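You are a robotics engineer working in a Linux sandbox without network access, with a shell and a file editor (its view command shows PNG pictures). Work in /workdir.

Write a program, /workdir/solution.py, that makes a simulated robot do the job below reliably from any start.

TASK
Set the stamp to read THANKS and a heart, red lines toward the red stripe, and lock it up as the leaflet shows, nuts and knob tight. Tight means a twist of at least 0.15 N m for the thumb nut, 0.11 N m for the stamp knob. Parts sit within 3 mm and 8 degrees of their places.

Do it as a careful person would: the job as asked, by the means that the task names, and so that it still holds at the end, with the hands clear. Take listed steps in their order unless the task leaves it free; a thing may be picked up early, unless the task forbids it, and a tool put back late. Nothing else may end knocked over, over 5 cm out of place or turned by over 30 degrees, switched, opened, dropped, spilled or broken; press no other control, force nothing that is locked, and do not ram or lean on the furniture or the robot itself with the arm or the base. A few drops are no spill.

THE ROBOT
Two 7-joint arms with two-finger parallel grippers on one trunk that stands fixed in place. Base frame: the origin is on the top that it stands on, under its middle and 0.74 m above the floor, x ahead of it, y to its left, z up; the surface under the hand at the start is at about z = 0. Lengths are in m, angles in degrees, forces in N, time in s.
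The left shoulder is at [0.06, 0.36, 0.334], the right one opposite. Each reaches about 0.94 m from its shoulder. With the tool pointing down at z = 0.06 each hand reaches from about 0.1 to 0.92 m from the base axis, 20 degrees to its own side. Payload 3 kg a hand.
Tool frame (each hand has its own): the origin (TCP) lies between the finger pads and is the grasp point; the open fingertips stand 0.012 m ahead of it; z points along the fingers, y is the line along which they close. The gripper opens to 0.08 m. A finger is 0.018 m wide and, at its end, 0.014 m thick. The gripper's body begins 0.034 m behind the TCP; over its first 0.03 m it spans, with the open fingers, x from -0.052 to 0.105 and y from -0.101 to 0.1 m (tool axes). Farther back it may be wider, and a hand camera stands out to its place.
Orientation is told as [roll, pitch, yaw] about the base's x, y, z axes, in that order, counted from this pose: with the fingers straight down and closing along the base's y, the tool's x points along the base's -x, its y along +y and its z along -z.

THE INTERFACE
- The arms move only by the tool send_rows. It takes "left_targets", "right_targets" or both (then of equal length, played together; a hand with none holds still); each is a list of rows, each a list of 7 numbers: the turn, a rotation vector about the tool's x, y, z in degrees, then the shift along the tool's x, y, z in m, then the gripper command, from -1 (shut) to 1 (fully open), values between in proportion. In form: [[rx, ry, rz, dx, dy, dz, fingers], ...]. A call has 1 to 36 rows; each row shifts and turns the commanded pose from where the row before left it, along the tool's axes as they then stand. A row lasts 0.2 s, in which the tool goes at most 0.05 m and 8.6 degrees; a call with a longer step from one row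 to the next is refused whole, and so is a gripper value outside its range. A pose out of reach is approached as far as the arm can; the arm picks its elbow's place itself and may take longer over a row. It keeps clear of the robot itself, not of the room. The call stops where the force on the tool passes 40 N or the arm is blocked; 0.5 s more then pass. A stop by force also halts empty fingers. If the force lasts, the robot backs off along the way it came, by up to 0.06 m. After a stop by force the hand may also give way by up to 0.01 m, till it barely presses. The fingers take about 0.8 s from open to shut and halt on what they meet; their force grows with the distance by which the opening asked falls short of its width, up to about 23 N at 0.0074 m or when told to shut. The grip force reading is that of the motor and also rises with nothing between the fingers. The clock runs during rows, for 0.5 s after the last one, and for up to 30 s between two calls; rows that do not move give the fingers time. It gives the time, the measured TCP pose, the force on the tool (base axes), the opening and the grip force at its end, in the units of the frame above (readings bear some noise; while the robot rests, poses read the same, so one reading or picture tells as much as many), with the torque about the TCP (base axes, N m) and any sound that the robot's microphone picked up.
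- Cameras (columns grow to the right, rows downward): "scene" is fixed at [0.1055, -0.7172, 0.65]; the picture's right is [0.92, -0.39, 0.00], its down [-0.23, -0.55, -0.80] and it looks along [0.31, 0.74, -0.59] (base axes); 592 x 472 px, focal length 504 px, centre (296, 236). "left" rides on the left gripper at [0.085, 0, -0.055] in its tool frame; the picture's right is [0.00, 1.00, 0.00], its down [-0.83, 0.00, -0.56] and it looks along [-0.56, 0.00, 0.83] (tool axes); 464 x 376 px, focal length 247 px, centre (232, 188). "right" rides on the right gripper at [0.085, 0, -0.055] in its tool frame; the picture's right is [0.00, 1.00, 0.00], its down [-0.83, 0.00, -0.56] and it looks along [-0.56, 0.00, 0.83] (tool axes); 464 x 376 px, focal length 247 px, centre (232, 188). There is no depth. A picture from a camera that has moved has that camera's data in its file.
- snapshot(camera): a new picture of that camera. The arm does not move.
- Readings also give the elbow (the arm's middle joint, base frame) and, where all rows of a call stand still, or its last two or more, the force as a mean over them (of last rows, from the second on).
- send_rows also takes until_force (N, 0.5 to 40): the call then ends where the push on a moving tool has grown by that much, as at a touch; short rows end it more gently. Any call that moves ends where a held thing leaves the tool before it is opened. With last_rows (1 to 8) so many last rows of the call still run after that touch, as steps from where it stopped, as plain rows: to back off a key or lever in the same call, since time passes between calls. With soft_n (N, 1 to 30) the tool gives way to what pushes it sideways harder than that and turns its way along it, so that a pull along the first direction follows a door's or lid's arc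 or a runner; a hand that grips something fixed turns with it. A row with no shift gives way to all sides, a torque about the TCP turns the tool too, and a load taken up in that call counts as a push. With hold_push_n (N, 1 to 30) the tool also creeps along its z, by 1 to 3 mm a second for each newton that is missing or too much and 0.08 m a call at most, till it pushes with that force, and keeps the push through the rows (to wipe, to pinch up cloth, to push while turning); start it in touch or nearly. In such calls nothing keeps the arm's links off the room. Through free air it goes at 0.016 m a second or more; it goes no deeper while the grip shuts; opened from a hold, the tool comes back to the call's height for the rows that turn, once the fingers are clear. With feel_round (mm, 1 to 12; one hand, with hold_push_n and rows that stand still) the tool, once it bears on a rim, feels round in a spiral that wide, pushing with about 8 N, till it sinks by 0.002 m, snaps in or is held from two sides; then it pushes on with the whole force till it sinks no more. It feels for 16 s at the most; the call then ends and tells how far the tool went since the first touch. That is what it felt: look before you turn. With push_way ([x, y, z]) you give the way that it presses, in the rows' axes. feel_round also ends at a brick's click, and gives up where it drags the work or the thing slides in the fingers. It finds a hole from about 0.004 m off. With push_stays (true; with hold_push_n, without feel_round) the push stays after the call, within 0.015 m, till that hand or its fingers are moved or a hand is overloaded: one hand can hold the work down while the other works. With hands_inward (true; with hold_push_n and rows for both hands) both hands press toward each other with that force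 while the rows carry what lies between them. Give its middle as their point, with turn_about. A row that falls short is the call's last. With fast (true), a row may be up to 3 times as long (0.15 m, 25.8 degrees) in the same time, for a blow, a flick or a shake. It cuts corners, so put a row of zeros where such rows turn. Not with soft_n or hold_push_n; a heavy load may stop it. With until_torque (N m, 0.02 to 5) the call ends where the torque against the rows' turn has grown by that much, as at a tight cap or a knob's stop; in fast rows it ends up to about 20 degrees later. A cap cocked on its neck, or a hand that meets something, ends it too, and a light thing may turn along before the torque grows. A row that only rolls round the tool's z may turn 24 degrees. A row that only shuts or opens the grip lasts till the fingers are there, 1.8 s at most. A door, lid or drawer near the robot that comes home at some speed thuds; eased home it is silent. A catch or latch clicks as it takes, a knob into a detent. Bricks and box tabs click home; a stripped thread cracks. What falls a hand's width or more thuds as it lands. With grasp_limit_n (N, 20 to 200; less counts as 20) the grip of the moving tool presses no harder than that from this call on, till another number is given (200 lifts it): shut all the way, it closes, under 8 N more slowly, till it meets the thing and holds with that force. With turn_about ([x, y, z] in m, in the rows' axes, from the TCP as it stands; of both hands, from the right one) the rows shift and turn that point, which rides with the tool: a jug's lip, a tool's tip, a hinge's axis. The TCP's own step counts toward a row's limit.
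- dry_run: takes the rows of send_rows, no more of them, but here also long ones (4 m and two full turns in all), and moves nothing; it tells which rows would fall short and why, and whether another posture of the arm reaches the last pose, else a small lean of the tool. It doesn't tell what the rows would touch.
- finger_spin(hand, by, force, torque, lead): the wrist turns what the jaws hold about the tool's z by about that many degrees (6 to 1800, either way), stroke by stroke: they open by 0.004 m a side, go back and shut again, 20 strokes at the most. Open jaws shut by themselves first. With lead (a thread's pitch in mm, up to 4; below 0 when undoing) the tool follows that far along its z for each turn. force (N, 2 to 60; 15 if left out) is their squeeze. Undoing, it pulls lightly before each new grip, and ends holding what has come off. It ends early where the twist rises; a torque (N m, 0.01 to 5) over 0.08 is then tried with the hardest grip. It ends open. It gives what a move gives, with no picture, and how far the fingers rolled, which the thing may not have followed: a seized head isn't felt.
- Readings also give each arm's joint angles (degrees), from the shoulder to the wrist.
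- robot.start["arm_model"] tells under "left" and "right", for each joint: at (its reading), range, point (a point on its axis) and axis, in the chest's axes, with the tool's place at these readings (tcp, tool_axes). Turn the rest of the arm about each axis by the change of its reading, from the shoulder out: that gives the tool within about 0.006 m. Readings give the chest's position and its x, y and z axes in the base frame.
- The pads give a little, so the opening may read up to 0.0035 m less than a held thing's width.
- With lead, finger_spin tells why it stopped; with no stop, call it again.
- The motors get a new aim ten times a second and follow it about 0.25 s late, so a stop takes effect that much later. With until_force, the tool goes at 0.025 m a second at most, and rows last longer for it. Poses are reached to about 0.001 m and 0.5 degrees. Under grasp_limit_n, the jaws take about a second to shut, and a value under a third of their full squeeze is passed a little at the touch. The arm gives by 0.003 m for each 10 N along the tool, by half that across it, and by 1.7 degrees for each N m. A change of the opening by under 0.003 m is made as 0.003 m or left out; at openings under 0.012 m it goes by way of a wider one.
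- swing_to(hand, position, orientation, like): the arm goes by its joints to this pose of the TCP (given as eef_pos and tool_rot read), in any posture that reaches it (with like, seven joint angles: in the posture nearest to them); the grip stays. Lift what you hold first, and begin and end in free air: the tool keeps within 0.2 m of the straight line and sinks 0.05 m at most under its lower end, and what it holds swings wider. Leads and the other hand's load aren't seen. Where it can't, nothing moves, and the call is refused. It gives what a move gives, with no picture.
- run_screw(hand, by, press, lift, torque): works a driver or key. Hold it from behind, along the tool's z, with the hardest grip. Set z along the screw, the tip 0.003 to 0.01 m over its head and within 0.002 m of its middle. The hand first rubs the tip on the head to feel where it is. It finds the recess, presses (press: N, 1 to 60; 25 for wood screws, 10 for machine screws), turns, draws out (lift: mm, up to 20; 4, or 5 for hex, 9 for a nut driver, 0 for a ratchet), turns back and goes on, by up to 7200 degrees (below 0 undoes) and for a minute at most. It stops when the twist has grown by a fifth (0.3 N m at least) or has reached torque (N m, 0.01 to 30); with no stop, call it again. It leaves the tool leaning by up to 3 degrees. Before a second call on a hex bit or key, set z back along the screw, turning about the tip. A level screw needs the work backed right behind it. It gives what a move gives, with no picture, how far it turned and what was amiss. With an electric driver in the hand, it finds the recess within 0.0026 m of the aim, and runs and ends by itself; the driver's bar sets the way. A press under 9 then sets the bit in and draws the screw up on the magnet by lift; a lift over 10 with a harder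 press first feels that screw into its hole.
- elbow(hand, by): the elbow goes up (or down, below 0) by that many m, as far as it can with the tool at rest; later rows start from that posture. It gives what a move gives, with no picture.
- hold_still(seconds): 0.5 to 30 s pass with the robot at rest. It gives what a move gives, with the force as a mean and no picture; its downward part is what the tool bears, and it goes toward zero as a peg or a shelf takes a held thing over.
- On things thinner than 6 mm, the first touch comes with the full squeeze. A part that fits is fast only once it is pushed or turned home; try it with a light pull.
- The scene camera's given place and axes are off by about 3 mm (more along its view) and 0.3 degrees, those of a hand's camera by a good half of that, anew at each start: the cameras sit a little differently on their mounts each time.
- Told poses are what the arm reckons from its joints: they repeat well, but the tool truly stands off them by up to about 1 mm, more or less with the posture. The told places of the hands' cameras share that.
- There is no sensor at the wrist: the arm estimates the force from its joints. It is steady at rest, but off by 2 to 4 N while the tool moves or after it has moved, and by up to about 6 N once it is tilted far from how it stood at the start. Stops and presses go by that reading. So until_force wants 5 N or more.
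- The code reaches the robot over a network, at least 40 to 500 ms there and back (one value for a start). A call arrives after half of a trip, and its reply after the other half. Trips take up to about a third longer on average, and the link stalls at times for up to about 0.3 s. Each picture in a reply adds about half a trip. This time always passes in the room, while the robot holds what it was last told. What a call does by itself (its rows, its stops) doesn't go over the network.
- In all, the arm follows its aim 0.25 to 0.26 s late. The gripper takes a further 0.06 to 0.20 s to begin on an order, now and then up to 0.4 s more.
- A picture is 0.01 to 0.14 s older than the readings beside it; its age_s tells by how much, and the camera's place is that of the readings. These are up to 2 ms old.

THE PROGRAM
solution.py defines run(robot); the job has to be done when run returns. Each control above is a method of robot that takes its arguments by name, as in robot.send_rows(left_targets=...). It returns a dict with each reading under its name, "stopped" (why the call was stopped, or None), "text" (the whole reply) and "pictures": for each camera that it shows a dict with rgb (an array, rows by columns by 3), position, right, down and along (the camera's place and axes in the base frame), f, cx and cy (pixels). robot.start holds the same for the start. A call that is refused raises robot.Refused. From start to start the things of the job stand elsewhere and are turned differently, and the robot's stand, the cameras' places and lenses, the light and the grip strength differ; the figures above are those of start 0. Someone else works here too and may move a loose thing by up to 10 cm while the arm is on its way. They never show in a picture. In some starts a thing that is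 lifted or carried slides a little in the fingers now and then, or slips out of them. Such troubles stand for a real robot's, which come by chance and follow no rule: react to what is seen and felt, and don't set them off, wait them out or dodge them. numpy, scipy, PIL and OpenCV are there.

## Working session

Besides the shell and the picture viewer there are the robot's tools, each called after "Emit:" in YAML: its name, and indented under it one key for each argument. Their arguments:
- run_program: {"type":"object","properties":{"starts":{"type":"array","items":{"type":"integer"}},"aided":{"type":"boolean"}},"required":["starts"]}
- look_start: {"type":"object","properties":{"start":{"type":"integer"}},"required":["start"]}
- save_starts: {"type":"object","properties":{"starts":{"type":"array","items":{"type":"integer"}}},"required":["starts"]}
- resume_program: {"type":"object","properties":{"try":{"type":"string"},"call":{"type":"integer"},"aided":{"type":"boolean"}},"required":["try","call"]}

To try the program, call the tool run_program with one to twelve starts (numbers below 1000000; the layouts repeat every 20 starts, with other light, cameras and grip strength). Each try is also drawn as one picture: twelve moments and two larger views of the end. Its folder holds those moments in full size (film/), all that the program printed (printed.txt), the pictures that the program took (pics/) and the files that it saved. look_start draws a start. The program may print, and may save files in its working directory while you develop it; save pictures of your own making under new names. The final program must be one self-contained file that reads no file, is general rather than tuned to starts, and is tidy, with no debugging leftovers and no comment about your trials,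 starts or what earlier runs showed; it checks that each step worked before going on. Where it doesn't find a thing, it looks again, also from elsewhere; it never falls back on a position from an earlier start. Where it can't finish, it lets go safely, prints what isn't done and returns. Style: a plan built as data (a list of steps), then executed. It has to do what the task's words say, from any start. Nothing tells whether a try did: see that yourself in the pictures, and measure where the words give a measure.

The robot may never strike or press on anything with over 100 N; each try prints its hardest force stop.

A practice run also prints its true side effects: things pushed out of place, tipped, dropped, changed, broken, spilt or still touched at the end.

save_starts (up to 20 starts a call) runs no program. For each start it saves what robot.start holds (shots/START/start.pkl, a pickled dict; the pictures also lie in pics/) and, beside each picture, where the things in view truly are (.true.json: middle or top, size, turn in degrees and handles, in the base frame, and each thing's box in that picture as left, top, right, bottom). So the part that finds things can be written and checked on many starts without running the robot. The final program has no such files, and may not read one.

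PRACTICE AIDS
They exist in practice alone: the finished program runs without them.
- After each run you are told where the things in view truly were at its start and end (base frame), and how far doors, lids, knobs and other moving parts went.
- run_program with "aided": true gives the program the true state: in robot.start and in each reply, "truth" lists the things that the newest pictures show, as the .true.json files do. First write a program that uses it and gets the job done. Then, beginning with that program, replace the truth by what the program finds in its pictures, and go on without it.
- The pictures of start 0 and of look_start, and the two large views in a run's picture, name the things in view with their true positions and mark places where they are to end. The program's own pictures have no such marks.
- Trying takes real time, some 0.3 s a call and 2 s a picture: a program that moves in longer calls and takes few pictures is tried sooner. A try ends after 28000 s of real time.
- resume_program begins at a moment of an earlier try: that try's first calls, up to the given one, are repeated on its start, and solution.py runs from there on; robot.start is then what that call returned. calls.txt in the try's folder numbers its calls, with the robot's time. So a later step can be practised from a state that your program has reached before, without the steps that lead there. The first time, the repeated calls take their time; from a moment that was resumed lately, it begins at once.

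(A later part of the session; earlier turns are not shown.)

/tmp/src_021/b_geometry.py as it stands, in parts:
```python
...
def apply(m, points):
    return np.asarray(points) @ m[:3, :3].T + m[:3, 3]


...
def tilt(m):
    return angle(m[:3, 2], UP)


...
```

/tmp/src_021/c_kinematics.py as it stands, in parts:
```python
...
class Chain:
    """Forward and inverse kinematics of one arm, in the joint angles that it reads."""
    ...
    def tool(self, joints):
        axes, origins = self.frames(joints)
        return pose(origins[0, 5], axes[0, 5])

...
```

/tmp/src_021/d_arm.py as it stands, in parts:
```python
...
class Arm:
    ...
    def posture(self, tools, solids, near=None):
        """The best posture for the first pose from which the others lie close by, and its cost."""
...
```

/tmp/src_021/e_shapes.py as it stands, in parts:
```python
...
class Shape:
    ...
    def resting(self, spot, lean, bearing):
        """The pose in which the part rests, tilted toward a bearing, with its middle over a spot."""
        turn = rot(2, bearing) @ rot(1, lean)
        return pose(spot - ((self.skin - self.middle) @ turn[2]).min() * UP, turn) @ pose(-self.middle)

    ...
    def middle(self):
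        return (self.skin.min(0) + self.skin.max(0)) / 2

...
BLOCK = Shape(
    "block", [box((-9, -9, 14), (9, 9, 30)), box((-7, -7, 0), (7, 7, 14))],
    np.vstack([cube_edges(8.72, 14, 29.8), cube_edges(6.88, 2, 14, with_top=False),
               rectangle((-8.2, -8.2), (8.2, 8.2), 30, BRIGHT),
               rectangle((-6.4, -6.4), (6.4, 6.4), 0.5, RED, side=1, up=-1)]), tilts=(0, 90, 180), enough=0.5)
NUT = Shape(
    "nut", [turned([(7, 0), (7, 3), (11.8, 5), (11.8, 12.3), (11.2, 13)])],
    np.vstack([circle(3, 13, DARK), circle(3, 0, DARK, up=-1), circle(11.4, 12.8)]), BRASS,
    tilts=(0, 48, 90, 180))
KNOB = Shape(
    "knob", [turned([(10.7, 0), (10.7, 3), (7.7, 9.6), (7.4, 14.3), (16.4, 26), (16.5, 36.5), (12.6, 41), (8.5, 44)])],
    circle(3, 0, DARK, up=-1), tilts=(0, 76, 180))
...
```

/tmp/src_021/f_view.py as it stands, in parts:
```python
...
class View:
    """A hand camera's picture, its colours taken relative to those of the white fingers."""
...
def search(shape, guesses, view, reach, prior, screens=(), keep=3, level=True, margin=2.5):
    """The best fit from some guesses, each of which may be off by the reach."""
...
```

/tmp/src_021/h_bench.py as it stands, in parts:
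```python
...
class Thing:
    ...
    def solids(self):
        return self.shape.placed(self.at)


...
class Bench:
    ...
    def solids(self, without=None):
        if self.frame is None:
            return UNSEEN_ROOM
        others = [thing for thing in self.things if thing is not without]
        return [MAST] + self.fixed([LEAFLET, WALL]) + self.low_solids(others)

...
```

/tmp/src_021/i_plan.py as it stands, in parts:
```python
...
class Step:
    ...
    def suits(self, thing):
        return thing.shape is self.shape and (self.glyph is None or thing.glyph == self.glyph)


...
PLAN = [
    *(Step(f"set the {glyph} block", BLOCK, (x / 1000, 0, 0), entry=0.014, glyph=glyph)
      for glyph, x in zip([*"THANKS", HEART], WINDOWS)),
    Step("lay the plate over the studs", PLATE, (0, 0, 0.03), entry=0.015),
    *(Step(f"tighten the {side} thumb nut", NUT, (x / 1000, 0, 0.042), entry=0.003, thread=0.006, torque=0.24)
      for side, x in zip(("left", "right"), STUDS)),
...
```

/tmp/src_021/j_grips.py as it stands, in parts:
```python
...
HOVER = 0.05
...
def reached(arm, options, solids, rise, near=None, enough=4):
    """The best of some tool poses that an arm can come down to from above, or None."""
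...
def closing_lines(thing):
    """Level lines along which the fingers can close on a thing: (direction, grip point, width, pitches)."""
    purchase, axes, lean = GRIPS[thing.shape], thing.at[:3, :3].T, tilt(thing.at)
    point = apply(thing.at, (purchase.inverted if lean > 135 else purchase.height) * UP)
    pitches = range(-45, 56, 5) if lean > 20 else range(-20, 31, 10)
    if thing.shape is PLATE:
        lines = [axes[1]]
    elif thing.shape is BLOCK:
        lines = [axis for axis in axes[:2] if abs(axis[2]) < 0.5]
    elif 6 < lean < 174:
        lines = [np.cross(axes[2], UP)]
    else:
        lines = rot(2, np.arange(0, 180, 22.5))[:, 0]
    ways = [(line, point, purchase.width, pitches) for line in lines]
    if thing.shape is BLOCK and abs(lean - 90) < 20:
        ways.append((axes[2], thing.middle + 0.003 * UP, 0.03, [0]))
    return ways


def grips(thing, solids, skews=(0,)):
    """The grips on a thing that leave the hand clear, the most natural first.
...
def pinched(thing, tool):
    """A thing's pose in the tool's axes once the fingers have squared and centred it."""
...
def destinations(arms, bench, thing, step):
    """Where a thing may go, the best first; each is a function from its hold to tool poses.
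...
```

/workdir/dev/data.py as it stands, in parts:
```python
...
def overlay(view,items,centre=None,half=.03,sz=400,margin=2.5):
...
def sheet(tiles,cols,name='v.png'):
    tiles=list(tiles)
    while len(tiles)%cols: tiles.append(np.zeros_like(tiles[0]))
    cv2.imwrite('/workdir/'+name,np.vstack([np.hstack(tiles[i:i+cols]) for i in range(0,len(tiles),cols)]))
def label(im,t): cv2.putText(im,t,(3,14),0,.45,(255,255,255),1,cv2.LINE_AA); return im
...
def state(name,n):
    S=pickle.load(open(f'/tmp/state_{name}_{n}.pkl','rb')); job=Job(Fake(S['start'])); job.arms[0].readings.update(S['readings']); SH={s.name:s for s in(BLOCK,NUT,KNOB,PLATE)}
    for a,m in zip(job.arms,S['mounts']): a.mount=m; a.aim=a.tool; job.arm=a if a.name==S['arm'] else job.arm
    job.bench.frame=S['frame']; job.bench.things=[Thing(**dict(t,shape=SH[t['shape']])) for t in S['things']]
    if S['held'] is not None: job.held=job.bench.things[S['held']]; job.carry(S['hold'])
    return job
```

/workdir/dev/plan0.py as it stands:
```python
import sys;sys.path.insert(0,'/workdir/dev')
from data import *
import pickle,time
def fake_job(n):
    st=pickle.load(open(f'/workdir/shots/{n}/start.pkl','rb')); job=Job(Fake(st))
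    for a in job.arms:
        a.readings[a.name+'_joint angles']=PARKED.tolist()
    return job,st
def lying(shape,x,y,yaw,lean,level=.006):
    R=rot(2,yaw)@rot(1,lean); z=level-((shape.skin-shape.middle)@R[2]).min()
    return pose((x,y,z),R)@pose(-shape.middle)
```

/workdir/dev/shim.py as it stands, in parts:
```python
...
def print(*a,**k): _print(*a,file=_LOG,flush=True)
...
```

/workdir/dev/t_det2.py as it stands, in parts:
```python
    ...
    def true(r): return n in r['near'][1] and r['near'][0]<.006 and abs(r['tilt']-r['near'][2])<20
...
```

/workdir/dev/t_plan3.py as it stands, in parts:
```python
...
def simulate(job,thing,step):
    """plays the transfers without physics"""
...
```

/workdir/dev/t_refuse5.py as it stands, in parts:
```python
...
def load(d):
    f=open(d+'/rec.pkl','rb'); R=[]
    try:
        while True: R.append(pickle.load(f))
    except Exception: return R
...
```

```bash
cd /workdir && cat dev/shim.py dev/build.py dev/t_plan3.py; ls runs | tail -30
```

```text
# ======== development shim (not part of the final program)
import pickle as _pk, time as _tm, traceback as _tb
_LOG=open('log.txt','w'); _REC=open('rec.pkl','wb'); _print=print
np.set_printoptions(precision=4,suppress=True,linewidth=200)
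def print(*a,**k): _print(*a,file=_LOG,flush=True)
class _Spy:
    def __init__(s,r):
        s.r=r; s.start=r.start; s.Refused=r.Refused; s.n=0; s.last=r.start
        if 'left' not in s.start['pictures'] or 'right' not in s.start['pictures']:
            s.start=dict(r.start); s.start.update(r.hold_still(seconds=0.5)); s.start['pictures']={c:r.snapshot(camera=c)['pictures'][c] for c in('left','right','scene')}
        _pk.dump(s.start,_REC)
    def __getattr__(s,name):
        def f(**k):
            s.n+=1
            h=k.get('hand') or k.get('camera') or ('left' if 'left_targets' in k else 'right')
            o={a:b for a,b in k.items() if a not in('hand','left_targets','right_targets','position','orientation','like','camera')}
            try: r=getattr(s.r,name)(**k)
            except s.r.Refused as e:
                print(f'  #{s.n} {name} {h} REFUSED {e}',np.round(k.get('position',[]),3),np.round(k.get('like',[]))); _pk.dump((name,k,str(e)),_REC); _REC.flush(); raise
            s.last=r
            q=dict(r)
            if q.get('pictures'): q['pictures']={c:dict(p,rgb=cv2.imencode('.png',np.asarray(p['rgb']))[1]) for c,p in q['pictures'].items()}
            _pk.dump((name,k,q),_REC); _REC.flush()
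            if h+'_eef_pos' in r:
                ex=[x[:150] for x in r['text'].split('\n') if not x.startswith(('left_','right_','chest','clock','right joints','left joints'))]
                J=np.round(r[h+'_joint angles']).astype(int).tolist()
                dj=f" dJ{np.abs(np.array(r[h+'_joint angles'])-k['like']).max():.0f}" if 'like' in k else ''
                print(f"  #{s.n} {name} {h[0]} t{r['clock']:.0f} {r[h+'_eef_pos']} {r[h+'_tool_rot']} F{r[h+'_contact_force']} w{r[h+'_width']} J{J}{dj}".replace(', ',','),o or '',ex or '')
            else: print(f'  #{s.n} {name} {h}')
            return r
        return f
_run=run
def run(robot):
    t=_tm.time()
    try: _run(_Spy(robot))
    except Exception:
        print(_tb.format_exc()); _print('CRASH',_tb.format_exc()[-400:])
    print('real time',_tm.time()-t,'cpu',_tm.process_time())
import sys,glob
a=sys.argv[1:]
src=''.join(open(f).read() for f in sorted(glob.glob('/workdir/src/*.py')))
if a and a[0]=='final': out=src.rstrip()+'\n'
else: out=src+''.join(open(f).read() for f in a)+open('/workdir/dev/shim.py').read()
compile(out,'solution.py','exec')
open('/workdir/solution.py','w').write(out)
import sys;sys.path.insert(0,'/workdir/dev')
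from plan0 import *
import json
def layout(n):
    T={}
    for c in('scene','left','right'):
        for t in json.load(open(f'/workdir/shots/{n}/pics/000_{c}.true.json'))['things']: T[(t['name'],tuple(t['centre']))]=t
    return list(T.values())
def simulate(job,thing,step):
    """plays the transfers without physics"""
    out=''
    for k in range(6):
        t=time.time()
        try: g=job.choose_grip(thing,step)
        except Setback: return out+' FAIL'
        hold=pinched(thing,g.tool); sol=job.bench.solids(thing)
        for d in job.destinations:
            r=reached(g.arm,d(hold,g.opening),sol,HOVER,g.posture)
            if r: break
        thing.at=r.tool@hold; out+=f" {g.arm.name[0]}{angle(g.tool[:3,2],-UP):.0f}>{angle(r.tool[:3,2],-UP):.0f}(t{tilt(thing.at):.0f},{time.time()-t:.0f}s)"
        if r.is_seat: return out
        thing.at=shifted(thing.at,-.001*UP)
    return out+' LOOP'
if __name__=='__main__':
  rng=np.random.default_rng(int(sys.argv[1]))
  for n in map(int,sys.argv[3:]):
    job,st=fake_job(n); b=job.bench; L=layout(n); fr=[t for t in L if 'frame' in t['name']]
    if not fr: continue
    b.frame=pose((*fr[0]['centre'][:2],.006),rot(2,-90))
    base=[Thing(BLOCK,BLOCK.resting(np.r_[t['centre'][:2],.006],0,t['yaw'])) for t in L if 'block' in t['name']]
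    for kind in sys.argv[2].split(','):
        shape,step={'b':(BLOCK,PLAN[rng.integers(7)]),'n':(NUT,PLAN[8]),'k':(KNOB,PLAN[10])}[kind[0]]
        while True:
            at=shape.resting(apply(b.frame,(rng.uniform(-.35,.35),rng.uniform(-.17,.11),0)),int(kind[1:]),rng.uniform(0,360))
            b.things=list(base if shape is BLOCK else base[:2])
            if clearance(b.obstacles(None),apply(at,shape.skin),table=False).min()>.005: break
        th=Thing(shape,at,glyph=step.glyph,sharpness=1); b.things.append(th); p=apply(inverse(b.frame),th.middle)
        print(n,kind,p[:2].round(2),simulate(job,th,step),flush=True)
016_start39
017_start0
017_start16
018_start0
018_start16
018_start4
018_start7
019_start0
019_start1
019_start13
019_start14
019_start2
019_start3
019_start5
019_start7
019_start8
019_start9
020_start5
021_start44
021_start45
021_start46
021_start48
021_start50
021_start51
021_start52
021_start55
021_start56
021_start57
021_start58
021_start59
```

```bash
cd /workdir && export OMP_NUM_THREADS=1; grep -h REFUSED runs/021_start55/log.txt | cut -c1-330 | head -8; echo; grep -n -E "^  #(29[0-9]|30[0-9]) |^[<>] (choose|take|seat)" runs/021_start55/log.txt | awk -F: '$1>'$(grep -n '#290 ' runs/021_start55/log.txt | cut -d: -f1)' && $1<'$(grep -n '#309 ' runs/021_start55/log.txt | cut -d: -f1) | sed -E 's/F\[[^]]*\]//' | cut -c1-170; cat dev/plan0.py dev/rec.py
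```

```text
  #293 swing_to right REFUSED it found no way there; nothing moved [ 0.37  -0.296  0.111] [-32.  -5.  42. 160.  18.  41.  33.]
  #294 swing_to right REFUSED it found no way there; nothing moved [ 0.366 -0.297  0.152] [-20. -12.  26. 160.  28.  51.  33.]
  #296 swing_to right REFUSED it found no way there; nothing moved [ 0.301 -0.303  0.116] [-49.  -1.  48. 159.  27.  63.  27.]
  #298 swing_to right REFUSED it found no way there; nothing moved [ 0.534 -0.448  0.291] [-22. -17.  18. 157.  34.   4.  32.]
  #300 swing_to right REFUSED it found no way there; nothing moved [ 0.418 -0.313  0.521] [  8. -62.   0. 157.  -7.  39.  -1.]
  #303 swing_to right REFUSED it found no way there; nothing moved [ 0.393 -0.258  0.375] [ 16. -46.  20. 160. -40.  59.  16.]
  #305 swing_to right REFUSED it found no way there; nothing moved [ 0.373 -0.276  0.221] [ 14. -20.  23. 160. -42.  63.   8.]

543:  #291 send_rows r t958 [0.2961,-0.3685,0.0747] [-0.2,-15.0,59.7]  w0.0325 J[-69,14,38,162,-140,-10,48]  
544:  #292 snapshot right
549:  #293 swing_to right REFUSED it found no way there; nothing moved [ 0.37  -0.296  0.111] [-32.  -5.  42. 160.  18.  41.  33.]
550:  #294 swing_to right REFUSED it found no way there; nothing moved [ 0.366 -0.297  0.152] [-20. -12.  26. 160.  28.  51.  33.]
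551:  #295 swing_to r t963 [0.3471,-0.3615,0.1306] [-2.8,-21.3,58.9]  w0.0325 J[-64,4,34,160,-124,-23,39] dJ2  
552:  #296 swing_to right REFUSED it found no way there; nothing moved [ 0.301 -0.303  0.116] [-49.  -1.  48. 159.  27.  63.  27.]
553:  #297 swing_to r t966 [0.3651,-0.3855,0.2005] [-18.4,-9.4,75.1]  w0.0325 J[-56,-17,31,158,-131,-28,39] dJ0  
554:  #298 swing_to right REFUSED it found no way there; nothing moved [ 0.534 -0.448  0.291] [-22. -17.  18. 157.  34.   4.  32.]
555:  #299 swing_to r t968 [0.385,-0.4058,0.2807] [-31.7,4.2,84.8]  w0.0325 J[-47,-32,23,156,-139,-28,38] dJ1  
556:  #300 swing_to right REFUSED it found no way there; nothing moved [ 0.418 -0.313  0.521] [  8. -62.   0. 157.  -7.  39.  -1.]
559:  #301 send_rows r t970 [0.3849,-0.4062,0.2801] [-31.7,4.1,84.8]  w0.0325 J[-46,-32,23,156,-139,-28,38]  
560:  #302 snapshot right
565:  #303 swing_to right REFUSED it found no way there; nothing moved [ 0.393 -0.258  0.375] [ 16. -46.  20. 160. -40.  59.  16.]
566:  #304 swing_to r t976 [0.4095,-0.3582,0.333] [-46.3,21.7,93.7]  w0.0325 J[-36,-47,25,159,-133,-19,28] dJ5  
567:  #305 swing_to right REFUSED it found no way there; nothing moved [ 0.373 -0.276  0.221] [ 14. -20.  23. 160. -42.  63.   8.]
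568:  #306 swing_to r t979 [0.4158,-0.2548,0.5243] [-86.5,14.3,81.8]  w0.0325 J[-13,-67,18,161,-101,3,14] dJ3  
569:  #307 swing_to r t982 [0.3691,-0.2656,0.2305] [-43.7,32.4,50.3]  w0.0325 J[16,-20,25,160,-45,66,5] dJ0  
570:  #308 swing_to r t984 [0.3326,-0.2597,0.1395] [-21.4,52.5,69.9]  w0.0 J[25,2,18,155,-44,71,-3] dJ13  ['heard: thud', 'stopped (right hand): the held thing left the t
import sys;sys.path.insert(0,'/workdir/dev')
from data import *
import pickle,time
def fake_job(n):
    st=pickle.load(open(f'/workdir/shots/{n}/start.pkl','rb')); job=Job(Fake(st))
    for a in job.arms:
        a.readings[a.name+'_joint angles']=PARKED.tolist()
    return job,st
def lying(shape,x,y,yaw,lean,level=.006):
    R=rot(2,yaw)@rot(1,lean); z=level-((shape.skin-shape.middle)@R[2]).min()
    return pose((x,y,z),R)@pose(-shape.middle)
import pickle,glob,cv2,numpy as np
def read(d):
    f=open(d+'/rec.pkl','rb'); out=[]
    start=pickle.load(f)
    while True:
        try: n,k,r=pickle.load(f)
        except Exception: break
        if isinstance(r,dict) and r.get('pictures'):
            for p in r['pictures'].values(): p['rgb']=cv2.imdecode(p['rgb'],cv2.IMREAD_UNCHANGED)
        out.append((n,k,r))
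    return start,out
SRC=''.join(open(f).read() for f in sorted(glob.glob('/workdir/src/*.py')))
class Fake:
    class Refused(Exception): pass
    def __init__(s,start): s.start=start
```

```bash
cd /workdir && export OMP_NUM_THREADS=1; cat > /tmp/findtakes.py <<'E'
import re,glob
for d in sorted(glob.glob('runs/019*')+glob.glob('runs/021*')):
    n=0; take=None; step=''; refs={}
    for l in open(d+'/log.txt'):
        m=re.match(r'  #(\d+)',l)
        if m: n=int(m[1])
        if l.startswith('> do'): step=l[5:].strip()
        if l.startswith('> take'): take=(n,step)
        m=re.search(r' w([\d.]+) J(\[[^]]*\])',l)
        if m: w,J=float(m[1]),m[2]
        if 'REFUSED' in l and w<0.07: refs.setdefault(take,[]).append((J,l[l.rindex('['):].strip().replace('.','')))
    for k,v in refs.items(): print(d[5:],k,len(v),*v[0])
E
python3 /tmp/findtakes.py
```

```text
019_start0 (357, 'tighten the knob') 1 [5,6,8,157,7,42,-173] [  6   6  -1 154  26  58  13]
019_start1 (80, 'set the A block') 2 [-49,18,50,151,142,-22,36] [ -1 -12  42 160  67  11   1]
019_start1 (308, 'tighten the knob') 1 [49,72,41,51,-36,83,-157] [37 74 37 55 15 92 57]
019_start14 (82, 'set the A block') 7 [25,12,-42,153,-154,-20,-42] [ 21  13  16 148 -11  20 -43]
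019_start14 (200, 'set the heart block') 1 [-24,17,-2,142,28,48,-161] [ 17  19   8 144  -6  78   1]
019_start2 (346, 'tighten the knob') 6 [81,60,-78,158,56,77,-52] [  56   -0  -52  160   -3   59 -116]
019_start3 (268, 'tighten the right thumb nut') 10 [20,21,-46,150,-134,-22,22] [ 55  -1 -17 161  -3  21  41]
019_start3 (343, 'tighten the knob') 1 [44,60,29,75,13,52,77] [  39   55   31   80   10   69 -123]
019_start8 (92, 'set the A block') 4 [32,13,-45,153,-152,-20,22] [ 24   9   9 154  -5  18 -53]
019_start9 (134, 'set the K block') 1 [24,6,-10,160,106,-5,-63] [-15  15  42 151 149 -20 -95]
019_start9 (229, 'set the heart block') 1 [-40,14,-13,154,64,58,13] [  -3    6    8  157   26   55 -167]
021_start48 (80, 'set the A block') 7 [-8,9,-29,161,-147,-21,11] [ -2  11  35 156  14  10 -73]
021_start50 (314, 'tighten the knob') 1 [31,64,53,80,-60,82,-197] [37 72 37 56 12 89 57]
021_start52 (304, 'tighten the knob') 1 [0,10,-7,152,-24,51,-15] [  -7    9   11  150   24   58 -165]
021_start55 (282, 'tighten the knob') 7 [-69,14,38,162,-140,-10,48] [-32  -5  42 160  18  41  33]
021_start58 (333, 'tighten the knob') 6 [-11,16,-16,154,-128,-24,21] [ -4  -0   6 160  20  43  17]
021_start59 (127, 'set the K block') 8 [-46,14,43,152,152,-21,-4] [ 34  12  12 149  -7  19 -37]
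021_start59 (252, 'set the S block') 1 [40,34,37,113,-17,48,56] [  52   25   22  126  -18   22 -181]
```

```bash
cd /workdir && export OMP_NUM_THREADS=1; (
for x in "019_start1 80" "019_start14 82" "019_start2 346" "019_start3 268" "019_start8 92" "019_start9 134"; do set -- $x; python3 dev/state.py /tmp/src_019 runs/$1 $2 >/dev/null; done ) 2>&1 | cut -c1-200 &
( for x in "021_start48 80" "021_start55 282" "021_start58 333" "021_start59 127"; do set -- $x; python3 dev/state.py /tmp/src_021 runs/$1 $2 >/dev/null; done ) 2>&1 | cut -c1-200; wait; ls /tmp/state_*
```

```text
80: nut@[0.4,-0.209,0.013]t0 S@[0.219,0.105,0.021]t0 plate@[0.405,-0.279,0.012]t11 N@[0.281,0.314,0.021]t0 K@[0.271,0.277,0.021]t0 E@[0.457,0.291,0.021]t0 A@[0.245,0.417,0.021]t0 R@[0.318,0.415,0.021]
282: E@[0.407,0.14,0.021]t0 R@[0.268,0.266,0.021]t0 knob@[0.303,-0.358,0.022]t76
333: E@[0.458,0.192,0.021]t0 R@[0.317,0.314,0.021]t0 knob@[0.33,-0.358,0.022]t76
127: knob@[0.288,-0.12,0.022]t76 nut@[0.277,-0.062,0.013]t0 nut@[0.463,-0.194,0.013]t0 E@[0.407,0.242,0.021]t0 S@[0.184,0.202,0.021]t0 heart@[0.224,0.067,0.021]t0 plate@[0.443,-0.256,0.02]t7 K@[0.314,
80: nut@[0.447,-0.249,0.012]t0 nut@[0.299,-0.189,0.012]t0 E@[0.408,0.191,0.021]t0 heart@[0.26,0.02,0.021]t0 S@[0.192,-0.013,0.021]t0 K@[0.288,0.146,0.021]t0 N@[0.297,0.024,0.021]t0 plate@[0.371,-0.225
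82: nut@[0.346,-0.12,0.013]t0 K@[0.437,0.385,0.021]t0 E@[0.458,0.242,0.021]t0 R@[0.318,0.365,0.021]t0 N@[0.239,0.016,0.021]t0 S@[0.342,0.091,0.021]t0 A@[0.307,0.403,0.021]t0 block@[0.421,0.476,0.009]t
346: E@[0.407,0.142,0.021]t0 R@[0.267,0.265,0.021]t0 knob@[0.259,-0.438,0.016]t76
268: E@[0.409,0.14,0.021]t0 R@[0.269,0.263,0.021]t0 nut@[0.333,-0.434,0.006]t0 knob@[0.284,-0.35,0.022]t76
92: nut@[0.49,-0.125,0.013]t0 heart@[0.237,0.346,0.021]t0 N@[0.281,0.314,0.021]t0 K@[0.271,0.277,0.021]t0 S@[0.22,0.106,0.021]t0 E@[0.458,0.291,0.021]t0 R@[0.318,0.414,0.021]t0 nut@[0.398,-0.208,0.013
134: nut@[0.328,0.005,0.012]t0 plate@[0.324,-0.126,0.014]t0 E@[0.458,0.291,0.021]t0 R@[0.318,0.416,0.021]t0 S@[0.455,0.5,0.015]t0 heart@[0.334,0.529,0.009]t90 K@[0.369,0.518,0.009]t90 knob@[0.508,-0.2
/tmp/state_019_start14_82.pkl
/tmp/state_019_start1_80.pkl
/tmp/state_019_start2_346.pkl
/tmp/state_019_start3_268.pkl
/tmp/state_019_start8_92.pkl
/tmp/state_019_start9_134.pkl
/tmp/state_021_start44_79.pkl
/tmp/state_021_start44_83.pkl
/tmp/state_021_start48_256.pkl
/tmp/state_021_start48_80.pkl
/tmp/state_021_start55_282.pkl
/tmp/state_021_start58_333.pkl
/tmp/state_021_start59_127.pkl
```

```bash
cd /workdir && export OMP_NUM_THREADS=1; cat > dev/t_flip.py <<'E'
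import sys;sys.path.insert(0,'/workdir/dev')
from data import *
import time
CASES=[('019_start1',80,2),('019_start14',82,2),('019_start2',346,10),('019_start3',268,9),('019_start8',92,2),('019_start9',134,4),('021_start48',80,2),('021_start55',282,10),('021_start58',333,10),('021_start59',127,4)]
if __name__=='__main__':
  for name,n,si in CASES:
    job=state(name,n); step=PLAN[si]; b=job.bench
    th=[t for t in b.things if t.is_loose and step.suits(t)][0]
    print('==',name,step.title,th.middle.round(3),round(tilt(th.at)))
    D=destinations(job.arms,b,th,step); others=b.solids(th); solids=others+th.solids
    for di,d in enumerate(D[:2]):
        rows=[]
        for gi,grip in enumerate(grips(th,solids)):
            targets=d(pinched(th,grip.tool),grip.opening)
            for arm in job.arms if targets else []:
                take=reached(arm,[grip],solids,HOVER,arm.joints)
                give=take and reached(arm,targets,others,HOVER,take.posture,enough=3)
                if give: rows.append((take.cost+give.cost,len(rows),arm.name[0],take.posture.round().astype(int).tolist(),give.posture.round().astype(int).tolist()))
        if rows:
            print(' dest',di,len(rows))
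            for r in sorted(rows)[:4]: print('   %.1f'%r[0],*r[1:])
            break
E
python3 dev/t_flip.py
```

```text
== 019_start1 set the A block [0.329 0.404 0.015] 0
 dest 0 5
   8.1 1 l [-46, 17, 46, 150, 144, -22, 33] [31, 13, 15, 148, -10, 20, -35]
   8.8 0 l [-46, 17, 46, 150, 144, -22, -147] [-15, 25, 56, 145, -46, 29, -189]
   9.3 4 l [-16, 7, -6, 157, -147, -8, -55] [27, 15, 21, 142, -22, 33, -23]
   14.8 3 l [-30, 22, 27, 141, 159, -31, 15] [32, 12, 17, 152, 20, 9, -61]
== 019_start14 set the A block [0.307 0.403 0.021] 0
 dest 0 5
   9.6 1 l [22, 12, -40, 153, -156, -19, -41] [25, 12, 13, 148, -8, 20, -45]
   10.8 4 l [-27, 3, 2, 161, -147, -8, -59] [23, 14, 16, 143, -23, 32, -31]
   11.5 0 l [-41, 12, 39, 153, 157, -19, -163] [96, 21, -50, 146, 39, 26, 101]
   13.5 3 l [-41, 21, 39, 146, 153, -31, 21] [18, 13, 21, 151, 18, 11, -69]
== 019_start2 tighten the knob [ 0.259 -0.438  0.016] 76
 dest 1 8
   11.2 2 r [81, 64, -78, 158, 59, 81, -53] [62, 3, -35, 159, 0, 59, -183]
   12.1 4 r [71, 41, -74, 157, 40, 67, -39] [49, -1, -23, 163, -3, 54, -181]
   12.8 6 r [22, 12, -37, 156, 2, 59, -9] [-78, 71, 84, 160, -65, 91, -133]
   13.8 5 r [68, -44, -101, 159, -52, 71, -147] [62, 3, -35, 159, 0, 59, -3]
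== 019_start3 tighten the right thumb nut [ 0.333 -0.434  0.006] 0
 dest 0 6
   8.7 1 r [18, 21, -44, 149, -137, -21, 25] [52, -1, -14, 161, -1, 20, 39]
   8.9 0 r [-48, 21, 44, 149, 137, -21, -55] [4, -1, 34, 161, 2, 20, -143]
   9.1 2 r [-6, 17, 10, 151, 135, -19, -43] [7, 1, 31, 154, 1, 34, -173]
   10.1 5 r [42, 25, -59, 150, -139, -18, 37] [32, 1, 7, 155, -7, 34, -15]
== 019_start8 set the A block [0.31  0.38  0.021] 0
 dest 0 6
   9.0 1 l [26, 12, -38, 152, -157, -19, 29] [18, 9, 14, 154, -7, 18, -51]
   10.6 0 l [-35, 12, 38, 152, 157, -19, -95] [91, 16, -51, 152, 35, 22, 99]
   10.8 2 l [23, 8, -7, 158, 143, -15, -67] [106, 26, -63, 148, 32, 31, 105]
   10.8 5 l [31, 9, -17, 157, 150, -14, 105] [50, 10, -15, 150, -12, 27, -43]
== 019_start9 set the K block [0.369 0.518 0.009] 90
== 021_start48 set the A block [0.245 0.417 0.021] 0
 dest 0 2
   12.6 1 l [-15, 9, -21, 160, -151, -21, 15] [-3, 11, 35, 156, 15, 10, -73]
   13.1 0 l [-15, 9, -21, 160, -151, -21, -165] [17, 9, 18, 155, 28, 11, 97]
== 021_start55 tighten the knob [ 0.303 -0.358  0.022] 76
 dest 1 11
   15.2 0 r [-69, 14, 39, 160, -145, -11, 55] [-45, 23, 43, 149, 15, 69, 21]
   16.0 1 r [-83, 20, 47, 161, -146, -10, 49] [-42, 17, 42, 151, 18, 66, 19]
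   16.3 4 r [-98, 36, 45, 160, -143, -12, 27] [-29, 8, 43, 155, 5, 59, 11]
   16.5 5 r [-98, 36, 45, 160, -143, -12, -153] [-29, 8, 43, 155, 5, 59, -169]
== 021_start58 tighten the knob [ 0.33  -0.358  0.022] 76
 dest 1 11
   13.9 0 r [-13, 16, -14, 153, -130, -24, 23] [-20, 14, 11, 153, 45, 68, 13]
   14.2 1 r [-31, 19, 1, 152, -132, -25, 21] [-25, 11, 18, 155, 44, 63, 15]
   14.9 9 r [61, 45, -78, 162, 87, 94, 3] [105, 31, -87, 159, 57, 61, -185]
   14.9 2 r [-43, 22, 10, 151, -133, -26, 19] [-11, 8, 6, 157, 47, 60, 15]
== 021_start59 set the K block [0.314 0.408 0.021] 0
 dest 0 6
   9.0 1 l [-45, 14, 41, 152, 153, -20, -5] [34, 12, 12, 150, -7, 19, -37]
   9.0 5 l [-43, 7, 14, 159, -144, -11, -91] [20, 15, 27, 144, -25, 33, -21]
   9.5 2 l [-43, 7, 14, 159, -144, -11, 89] [-12, 25, 57, 141, -46, 41, -187]
   10.0 0 l [-45, 14, 41, 152, 153, -20, -185] [-15, 22, 55, 147, -44, 27, -191]
```

```bash
cd /workdir && export OMP_NUM_THREADS=1; cat > dev/t_flip2.py <<'E'
import sys;sys.path.insert(0,'/workdir/dev')
from t_plan3 import *
from t_flip import CASES
_solve=Chain.solve
def solve(self,tool):
    j=_solve(self,tool); return j[(np.abs(j[:,4])<float(sys.argv[1]))]
Chain.solve=solve
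if sys.argv[2]=='cases':
  for name,n,si in CASES:
    job=state(name,n); step=PLAN[si]; th=[t for t in job.bench.things if t.is_loose and step.suits(t)][0]
    print(name,step.title,th.middle.round(3),round(tilt(th.at)),simulate(job,th,step),flush=True)
else:
  rng=np.random.default_rng(0)
  for x in (.18,.22,.26,.3):
   for y in (.28,.36,.44):
    job=state('021_start59',127); b=job.bench; b.things=[t for t in b.things if not t.is_loose]
    kind=sys.argv[2]; shape,step={'b':(BLOCK,PLAN[5]),'n':(NUT,PLAN[8]),'k':(KNOB,PLAN[10])}[kind[0]]
    th=Thing(shape,shape.resting(np.r_[x,y,.006],int(kind[1:]),rng.uniform(0,360)),glyph=step.glyph,sharpness=1); b.things.append(th)
    print(kind,x,y,simulate(job,th,step),flush=True)
E
python3 dev/t_flip2.py 112 cases > /tmp/a.txt & python3 dev/t_flip2.py 112 b0 > /tmp/b.txt; wait; cat /tmp/a.txt /tmp/b.txt; python3 -c "
import pickle;s=pickle.load(open('shots/0/start.pkl','rb'));print(s['arm_model']['left']['range'])"
```

```text
019_start1 set the A block [0.329 0.404 0.015] 0  r10>10(t0,0s) r0>0(t0,0s)
019_start14 set the A block [0.307 0.403 0.021] 0  r20>20(t0,1s) r0>0(t0,0s)
019_start2 tighten the knob [ 0.259 -0.438  0.016] 76  r35>41(t0,0s) l0>0(t0,0s)
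019_start3 tighten the right thumb nut [ 0.333 -0.434  0.006] 0  l20>20(t0,1s) l0>0(t0,1s)
019_start8 set the A block [0.31  0.38  0.021] 0  r20>20(t0,1s) r0>0(t0,0s)
019_start9 set the K block [0.369 0.518 0.009] 90  l0>0(t90,6s) l30>60(t0,1s) r0>0(t0,0s)
021_start48 set the A block [0.245 0.417 0.021] 0  r30>30(t0,11s) r0>0(t0,0s)
021_start55 tighten the knob [ 0.303 -0.358  0.022] 76  r50>26(t0,0s) l0>0(t0,0s)
021_start58 tighten the knob [ 0.33  -0.358  0.022] 76  r55>21(t0,0s) l0>0(t0,0s)
021_start59 set the K block [0.314 0.408 0.021] 0  r30>30(t0,0s) r0>0(t0,0s)
b0 0.18 0.28  r20>20(t0,0s) r10>10(t0,0s)
b0 0.18 0.36  FAIL
b0 0.18 0.44  FAIL
b0 0.22 0.28  r10>10(t0,0s)
b0 0.22 0.36  FAIL
b0 0.22 0.44  FAIL
b0 0.26 0.28  r10>10(t0,0s)
b0 0.26 0.36  r20>20(t0,0s) r0>0(t0,0s)
b0 0.26 0.44  l30>30(t0,0s) r0>0(t0,0s)
b0 0.3 0.28  r0>0(t0,0s)
b0 0.3 0.36  r10>10(t0,0s)
b0 0.3 0.44  r30>30(t0,0s) r0>0(t0,0s)
[[-164.0, 164.0], [-99.0, 99.0], [-164.0, 164.0], [6.0, 174.0], [-164.0, 164.0], [-33.0, 179.0], [-209.0, 119.0]]
```

```bash
cd /workdir && export OMP_NUM_THREADS=1; python3 dev/t_flip2.py 200 b0 > /tmp/a.txt & (sed 's/range(-20, 31, 10)/range(-30, 51, 10)/' -i.bak src/j_grips.py && mv src/j_grips.py.bak /tmp/j.bak; sleep 0; python3 dev/t_flip2.py 112 b0 > /tmp/b.txt; cp /tmp/j.bak src/j_grips.py) ; wait; paste /tmp/a.txt /tmp/b.txt | column -t -s$'\t'; diff -r src /tmp/src_021 && echo same; python3 - <<'E'
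import json
for n in range(20):
    T={}
    for c in('scene','left','right'):
        for t in json.load(open(f'/workdir/shots/{n}/pics/000_{c}.true.json'))['things']: T[(t['name'],tuple(t['centre']))]=t
    o=[]
    for t in T.values():
        x,y,z=t['centre']; r=((x-.06)**2+(abs(y)-.36)**2)**.5
        if r<.25 and any(k in t['name'] for k in('block','nut','knob','plate')): o.append(f"{t['name'][-7:]}({x:.2f},{y:.2f})r{r:.2f}")
    print(n,*o)
E
```

```text
same
0 a block(0.24,0.28)r0.20
1 r block(0.27,0.32)r0.21
2 h block(0.20,0.20)r0.21 g plate(0.29,-0.28)r0.25 mp knob(0.26,-0.44)r0.22 r block(0.27,0.27)r0.23
3 k block(0.17,0.14)r0.25 mp knob(0.28,-0.34)r0.22 r block(0.27,0.27)r0.23
4 t block(0.21,0.22)r0.21 a block(0.29,0.34)r0.23 umb nut(0.30,-0.29)r0.25 mp knob(0.28,-0.35)r0.22 r block(0.27,0.27)r0.23
5 k block(0.25,0.32)r0.20 h block(0.25,0.22)r0.24
6 n block(0.20,0.20)r0.21 h block(0.30,0.37)r0.24 umb nut(0.28,-0.24)r0.24 r block(0.27,0.27)r0.23
7 r block(0.27,0.32)r0.21
8 k block(0.27,0.28)r0.23 t block(0.24,0.35)r0.18 a block(0.24,0.42)r0.19 n block(0.28,0.31)r0.23
9
10 n block(0.28,0.30)r0.22
11 k block(0.22,0.22)r0.21 mp knob(0.27,-0.40)r0.22 r block(0.27,0.27)r0.23
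12
13 umb nut(0.30,-0.30)r0.25 r block(0.27,0.27)r0.23
14
15 mp knob(0.30,-0.36)r0.24
16 k block(0.23,0.28)r0.19 s block(0.27,0.33)r0.21 h block(0.25,0.22)r0.23
17 k block(0.18,0.17)r0.22 s block(0.28,0.38)r0.23 r block(0.27,0.32)r0.21
18 t block(0.27,0.25)r0.24
19 s block(0.18,0.20)r0.20 r block(0.27,0.36)r0.21bash: column: command not found
```

```bash
cd /workdir && paste /tmp/a.txt /tmp/b.txt
```

```text
b0 0.18 0.28  r20>20(t0,1s) r10>10(t0,0s)	b0 0.18 0.28  r20>20(t0,1s) r10>10(t0,0s)
b0 0.18 0.36  l20>20(t0,0s) r0>0(t0,0s)	b0 0.18 0.36  FAIL
b0 0.18 0.44  l50>50(t0,0s) r10>10(t0,0s)	b0 0.18 0.44  l50>50(t0,0s) r10>10(t0,0s)
b0 0.22 0.28  r10>10(t0,0s)	b0 0.22 0.28  r10>10(t0,0s)
b0 0.22 0.36  l10>10(t0,0s)	b0 0.22 0.36  l50>50(t0,0s) r10>10(t0,0s)
b0 0.22 0.44  l10>10(t0,0s)	b0 0.22 0.44  r50>50(t0,1s) r10>10(t0,0s)
b0 0.26 0.28  r0>0(t0,0s)	b0 0.26 0.28  r10>10(t0,0s)
b0 0.26 0.36  l10>10(t0,0s)	b0 0.26 0.36  r20>20(t0,1s) r0>0(t0,0s)
b0 0.26 0.44  l10>10(t0,0s)	b0 0.26 0.44  l50>50(t0,1s) r0>0(t0,0s)
b0 0.3 0.28  r0>0(t0,0s)	b0 0.3 0.28  r0>0(t0,0s)
b0 0.3 0.36  r10>10(t0,0s)	b0 0.3 0.36  r10>10(t0,0s)
b0 0.3 0.44  l0>0(t0,0s)	b0 0.3 0.44  r30>30(t0,1s) r0>0(t0,0s)
```

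```bash
cd /workdir && export OMP_NUM_THREADS=1; python3 dev/dig.py runs/021_start45 | grep -v -E ': [LR][0-9]+( feel2 s s( s)?)?$' | cut -c1-700; cat dev/replay.py; cat dev/t_hold4.py
```

```text
== runs/021_start45
#29 t75 T block: R0 [#45 s0.64 0,-0,4 0d]
#220 t445 left thumb n: L25 !#231 the left hand did not arrive: stopped in row 7 ( L0 !#245 the left arm did not arrive: stopped (left hand) L10 set_down L0 feel2 s s
#294 t733 right thumb : L0 !#307 the left arm did not arrive: stopped (left hand) L0 feel2 s s s
#338 t958 knob: L40 [#348 s0.45 -1,0,-1 0d] [#350 s0.43 0,0,0 0d] set_down [#352 s0.37 0,0,0 0d] !#352 the knob is not to be made out in the fingers [#354 s0.40 0,0,0 0d] !#354 the knob is not to be made out in the fingers [#356 s0.40 0,0,0 0d] set_down [#358 s0.32 0,0,0 0d] !#358 the knob is not to be made out in the fingers put_back L40 [#376 s0.49 -0,0,0 0d] set_down [#378 s0.38 -0,-0,0 0d] !#378 the knob is not to be made out in the fingers [#380 s0.42 -0,-0,0 0d] set_down [#382 s0.40 -0,-0,0 0d] L0 [#402 s0.88 -0,0,-2 2d] feel2 s s !#413 the knob does not tighten: None s
 real time 1830.2680649757385 cpu 177.043780196
"""replays a recorded run with a given source dir; dumps hold measurements"""
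import sys,glob,pickle,builtins;sys.path.insert(0,'/workdir/dev')
from rec import read
src,d=sys.argv[1:3]
exec(''.join(open(f).read() for f in sorted(glob.glob(src+'/*.py'))))
class End(BaseException): pass
class Replay:
    class Refused(Exception): pass
    def __init__(s,d): s.start,s.calls=read(d); s.n=0
    def __getattr__(s,name):
        def f(**k):
            if s.n>=len(s.calls): raise End
            n,kk,r=s.calls[s.n]; s.n+=1
            if n!=name: print('diverged at',s.n); raise End
            if isinstance(r,str): raise s.Refused(r)
            s.last=r; return r
        return f
R=Replay(d); out=[]; _mh=measured_hold
def measured_hold(shape,hold,view,screens,is_lifted):
    h,s=_mh(shape,hold,view,screens,is_lifted)
    p=[p for p in R.last['pictures'].values()][0]
    T=[t for t in R.last.get('truth',[]) if shape.name in t['name'] and 'frame' not in t['name']]
    t=min(T,key=lambda t:np.linalg.norm(t['centre']-view.tool[:3,3]),default=None)
    out.append(dict(d=d,n=R.n,shape=shape.name,hold=hold,pic=p,tool=view.tool,mount=inverse(view.tool)@view.camera,width=view.opening,screens=[(x.at,x.half,x.profile) for x in screens],lifted=is_lifted,old=h,t=t))
    return h,s
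try: run(R)
except End: pass
pickle.dump(out,open('/tmp/holds_'+d.split('/')[-1]+'.pkl','wb')); print(d,len(out),R.n,len(R.calls))
import sys;sys.path.insert(0,'/workdir/dev')
from data import *
import builtins,data
SH={s.name:s for s in(BLOCK,NUT,KNOB,PLATE)}; E={}; A={}
for f in sys.argv[1:]:
    H=pickle.load(open(f,'rb'))
    for h in H:
        sh=SH[h['shape']]; v=View(h['pic'],h['tool'],h['mount'],h['width'])
        if not h['lifted']: hold=h['hold']
        got=[]
        def max(it,*a,key=None,**k):
            if key is None or a: return builtins.max(it,*a,**k) if key is None else builtins.max(it,*a,key=key,**k)
            it=list(it)
            if it and len(it[0])==3: got[:]=it
            return builtins.max(it,key=key,**k)
        data.max=max; new,s=measured_hold(sh,hold,v,[Solid(*x) for x in h['screens']],h['lifted']); del max,data.max
        t=h['t']; c=apply(inverse(v.tool),t['centre'])
        e=(apply(new,sh.middle)-c)*1000; eo=(apply(h['old'],sh.middle)-c)*1000; mv=(apply(new,sh.middle)-apply(hold,sh.middle))*1000
        if np.abs(e).max()<10: E.setdefault(sh.name,[]).append(np.r_[e,eo,tilt(v.tool@new)-t['tilt'],tilt(v.tool@h['old'])-t['tilt']])
        if sh is KNOB and(np.abs(mv).max()>1 or np.abs(e).max()>2 or got[0][1]>s+.12): print(f[-11:-4],h['n'],sh.name,'L' if h['lifted'] else '-','mv',mv.round(1),'err',e.round(1),[round(g[1],2) for g in got],f"tilt {tilt(v.tool@new):.0f}/{t['tilt']}")
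        hold=new
        A.setdefault((f[-11:-4],tuple(h['mount'][:3,3].round(4)*1000)),{}).setdefault(sh.name,[]).append(e)
for k,v in E.items(): print(k,len(v),'rms new/old',np.sqrt((np.array(v)**2).mean(0)).round(2))
for k,v in A.items(): print(k[0],np.round(k[1],1),*[f'{n}{len(e)} {np.median(e,0).round(1)}' for n,e in v.items()])
```

```bash
cd /workdir && export OMP_NUM_THREADS=1; grep -E "^  #(231|245|307|41[0-6]) " runs/021_start45/log.txt | sed -E 's/F\[[^]]*\]//; s/J\[[^]]*\]//' | cut -c1-420; [ -f /tmp/holds_021_start45.pkl ] || python3 dev/replay.py /tmp/src_021 runs/021_start45 | tail -1; cat > /tmp/t.py <<'E'
import sys;sys.path.insert(0,'/workdir/dev')
from data import *
H=pickle.load(open('/tmp/holds_021_start45.pkl','rb')); T=[]
for h in H:
    if h['n'] in(348,352,358,378,402,376):
        v=View(h['pic'],h['tool'],h['mount'],h['width']); at=v.tool@h['old']; t=h['t']
        T.append(label(overlay(v,[(KNOB,at)],apply(at,KNOB.middle),.04,400,0),f"{h['n']} tilt {tilt(at):.0f}/{t['tilt']} e{((apply(at,KNOB.middle)-t['centre'])*1000).round(1)}"))
sheet(T,3)
E
python3 /tmp/t.py
```

```text
  #231 send_rows l t472 [0.5421,-0.249,0.0532] [-0.3,25.0,172.8]  w0.0   ['stopped in row 7 (left hand): the held thing left the tool; the commanded pose is now the measured one']
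  #245 swing_to l t499 [0.3938,-0.2626,0.076] [-0.3,-0.3,-0.1]  w0.0  dJ62  ['stopped (left hand): the held thing left the tool; the commanded pose is now the measured one']
  #307 swing_to l t757 [0.4093,-0.1433,0.1044] [-0.8,-0.1,0.0]  w0.0  dJ12  ['stopped (left hand): the held thing left the tool; the commanded pose is now the measured one']
  #410 send_rows l t1116 [0.4019,0.0087,0.0796] [0.0,-1.8,-150.8]  w0.0414   
  #411 send_rows l t1118 [0.4016,0.0125,0.0812] [-0.2,-0.3,-150.3]  w0.0414  {'until_force': 15} 
  #412 finger_spin l t1182 [0.4018,0.0094,0.0764] [-0.5,-0.2,78.8]  w0.0504  {'by': 1800, 'lead': 1.0, 'torque': 0.2} ['fingers rolled: 1030.0', 'strokes: 7']
  #413 finger_spin l t1245 [0.4022,0.0106,0.0739] [-0.6,0.3,78.2]  w0.0504  {'by': 1800, 'lead': 1.0, 'torque': 0.2} ['fingers rolled: 900.0', 'strokes: 6']
  #414 send_rows l t1247 [0.4029,0.0111,0.129] [-0.6,0.3,78.2]  w0.0504   
  #415 send_rows l t1248 [0.4029,0.011,0.1294] [-0.6,0.3,78.2]  w0.08   
  #416 snapshot left
runs/021_start45 63 425 425Traceback (most recent call last):
  File "/tmp/t.py", line 8, in <module>
    sheet(T,3)
    ~~~~~^^^^^
  File "/workdir/dev/data.py", line 31, in sheet
    cv2.imwrite('/workdir/'+name,np.vstack([np.hstack(tiles[i:i+cols]) for i in range(0,len(tiles),cols)]))
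                                 ~~~~~~~~~^^^^^^^^^^^^^^^^^^^^^^^^^^^^^^^^^^^^^^^^^^^^^^^^^^^^^^^^^^^^^^^^
    return _nx.concatenate(arrs, 0, dtype=dtype, casting=casting)
           ~~~~~~~~~~~~~~~^^^^^^^^^^^^^^^^^^^^^^^^^^^^^^^^^^^^^^^
ValueError: need at least one array to concatenate
```

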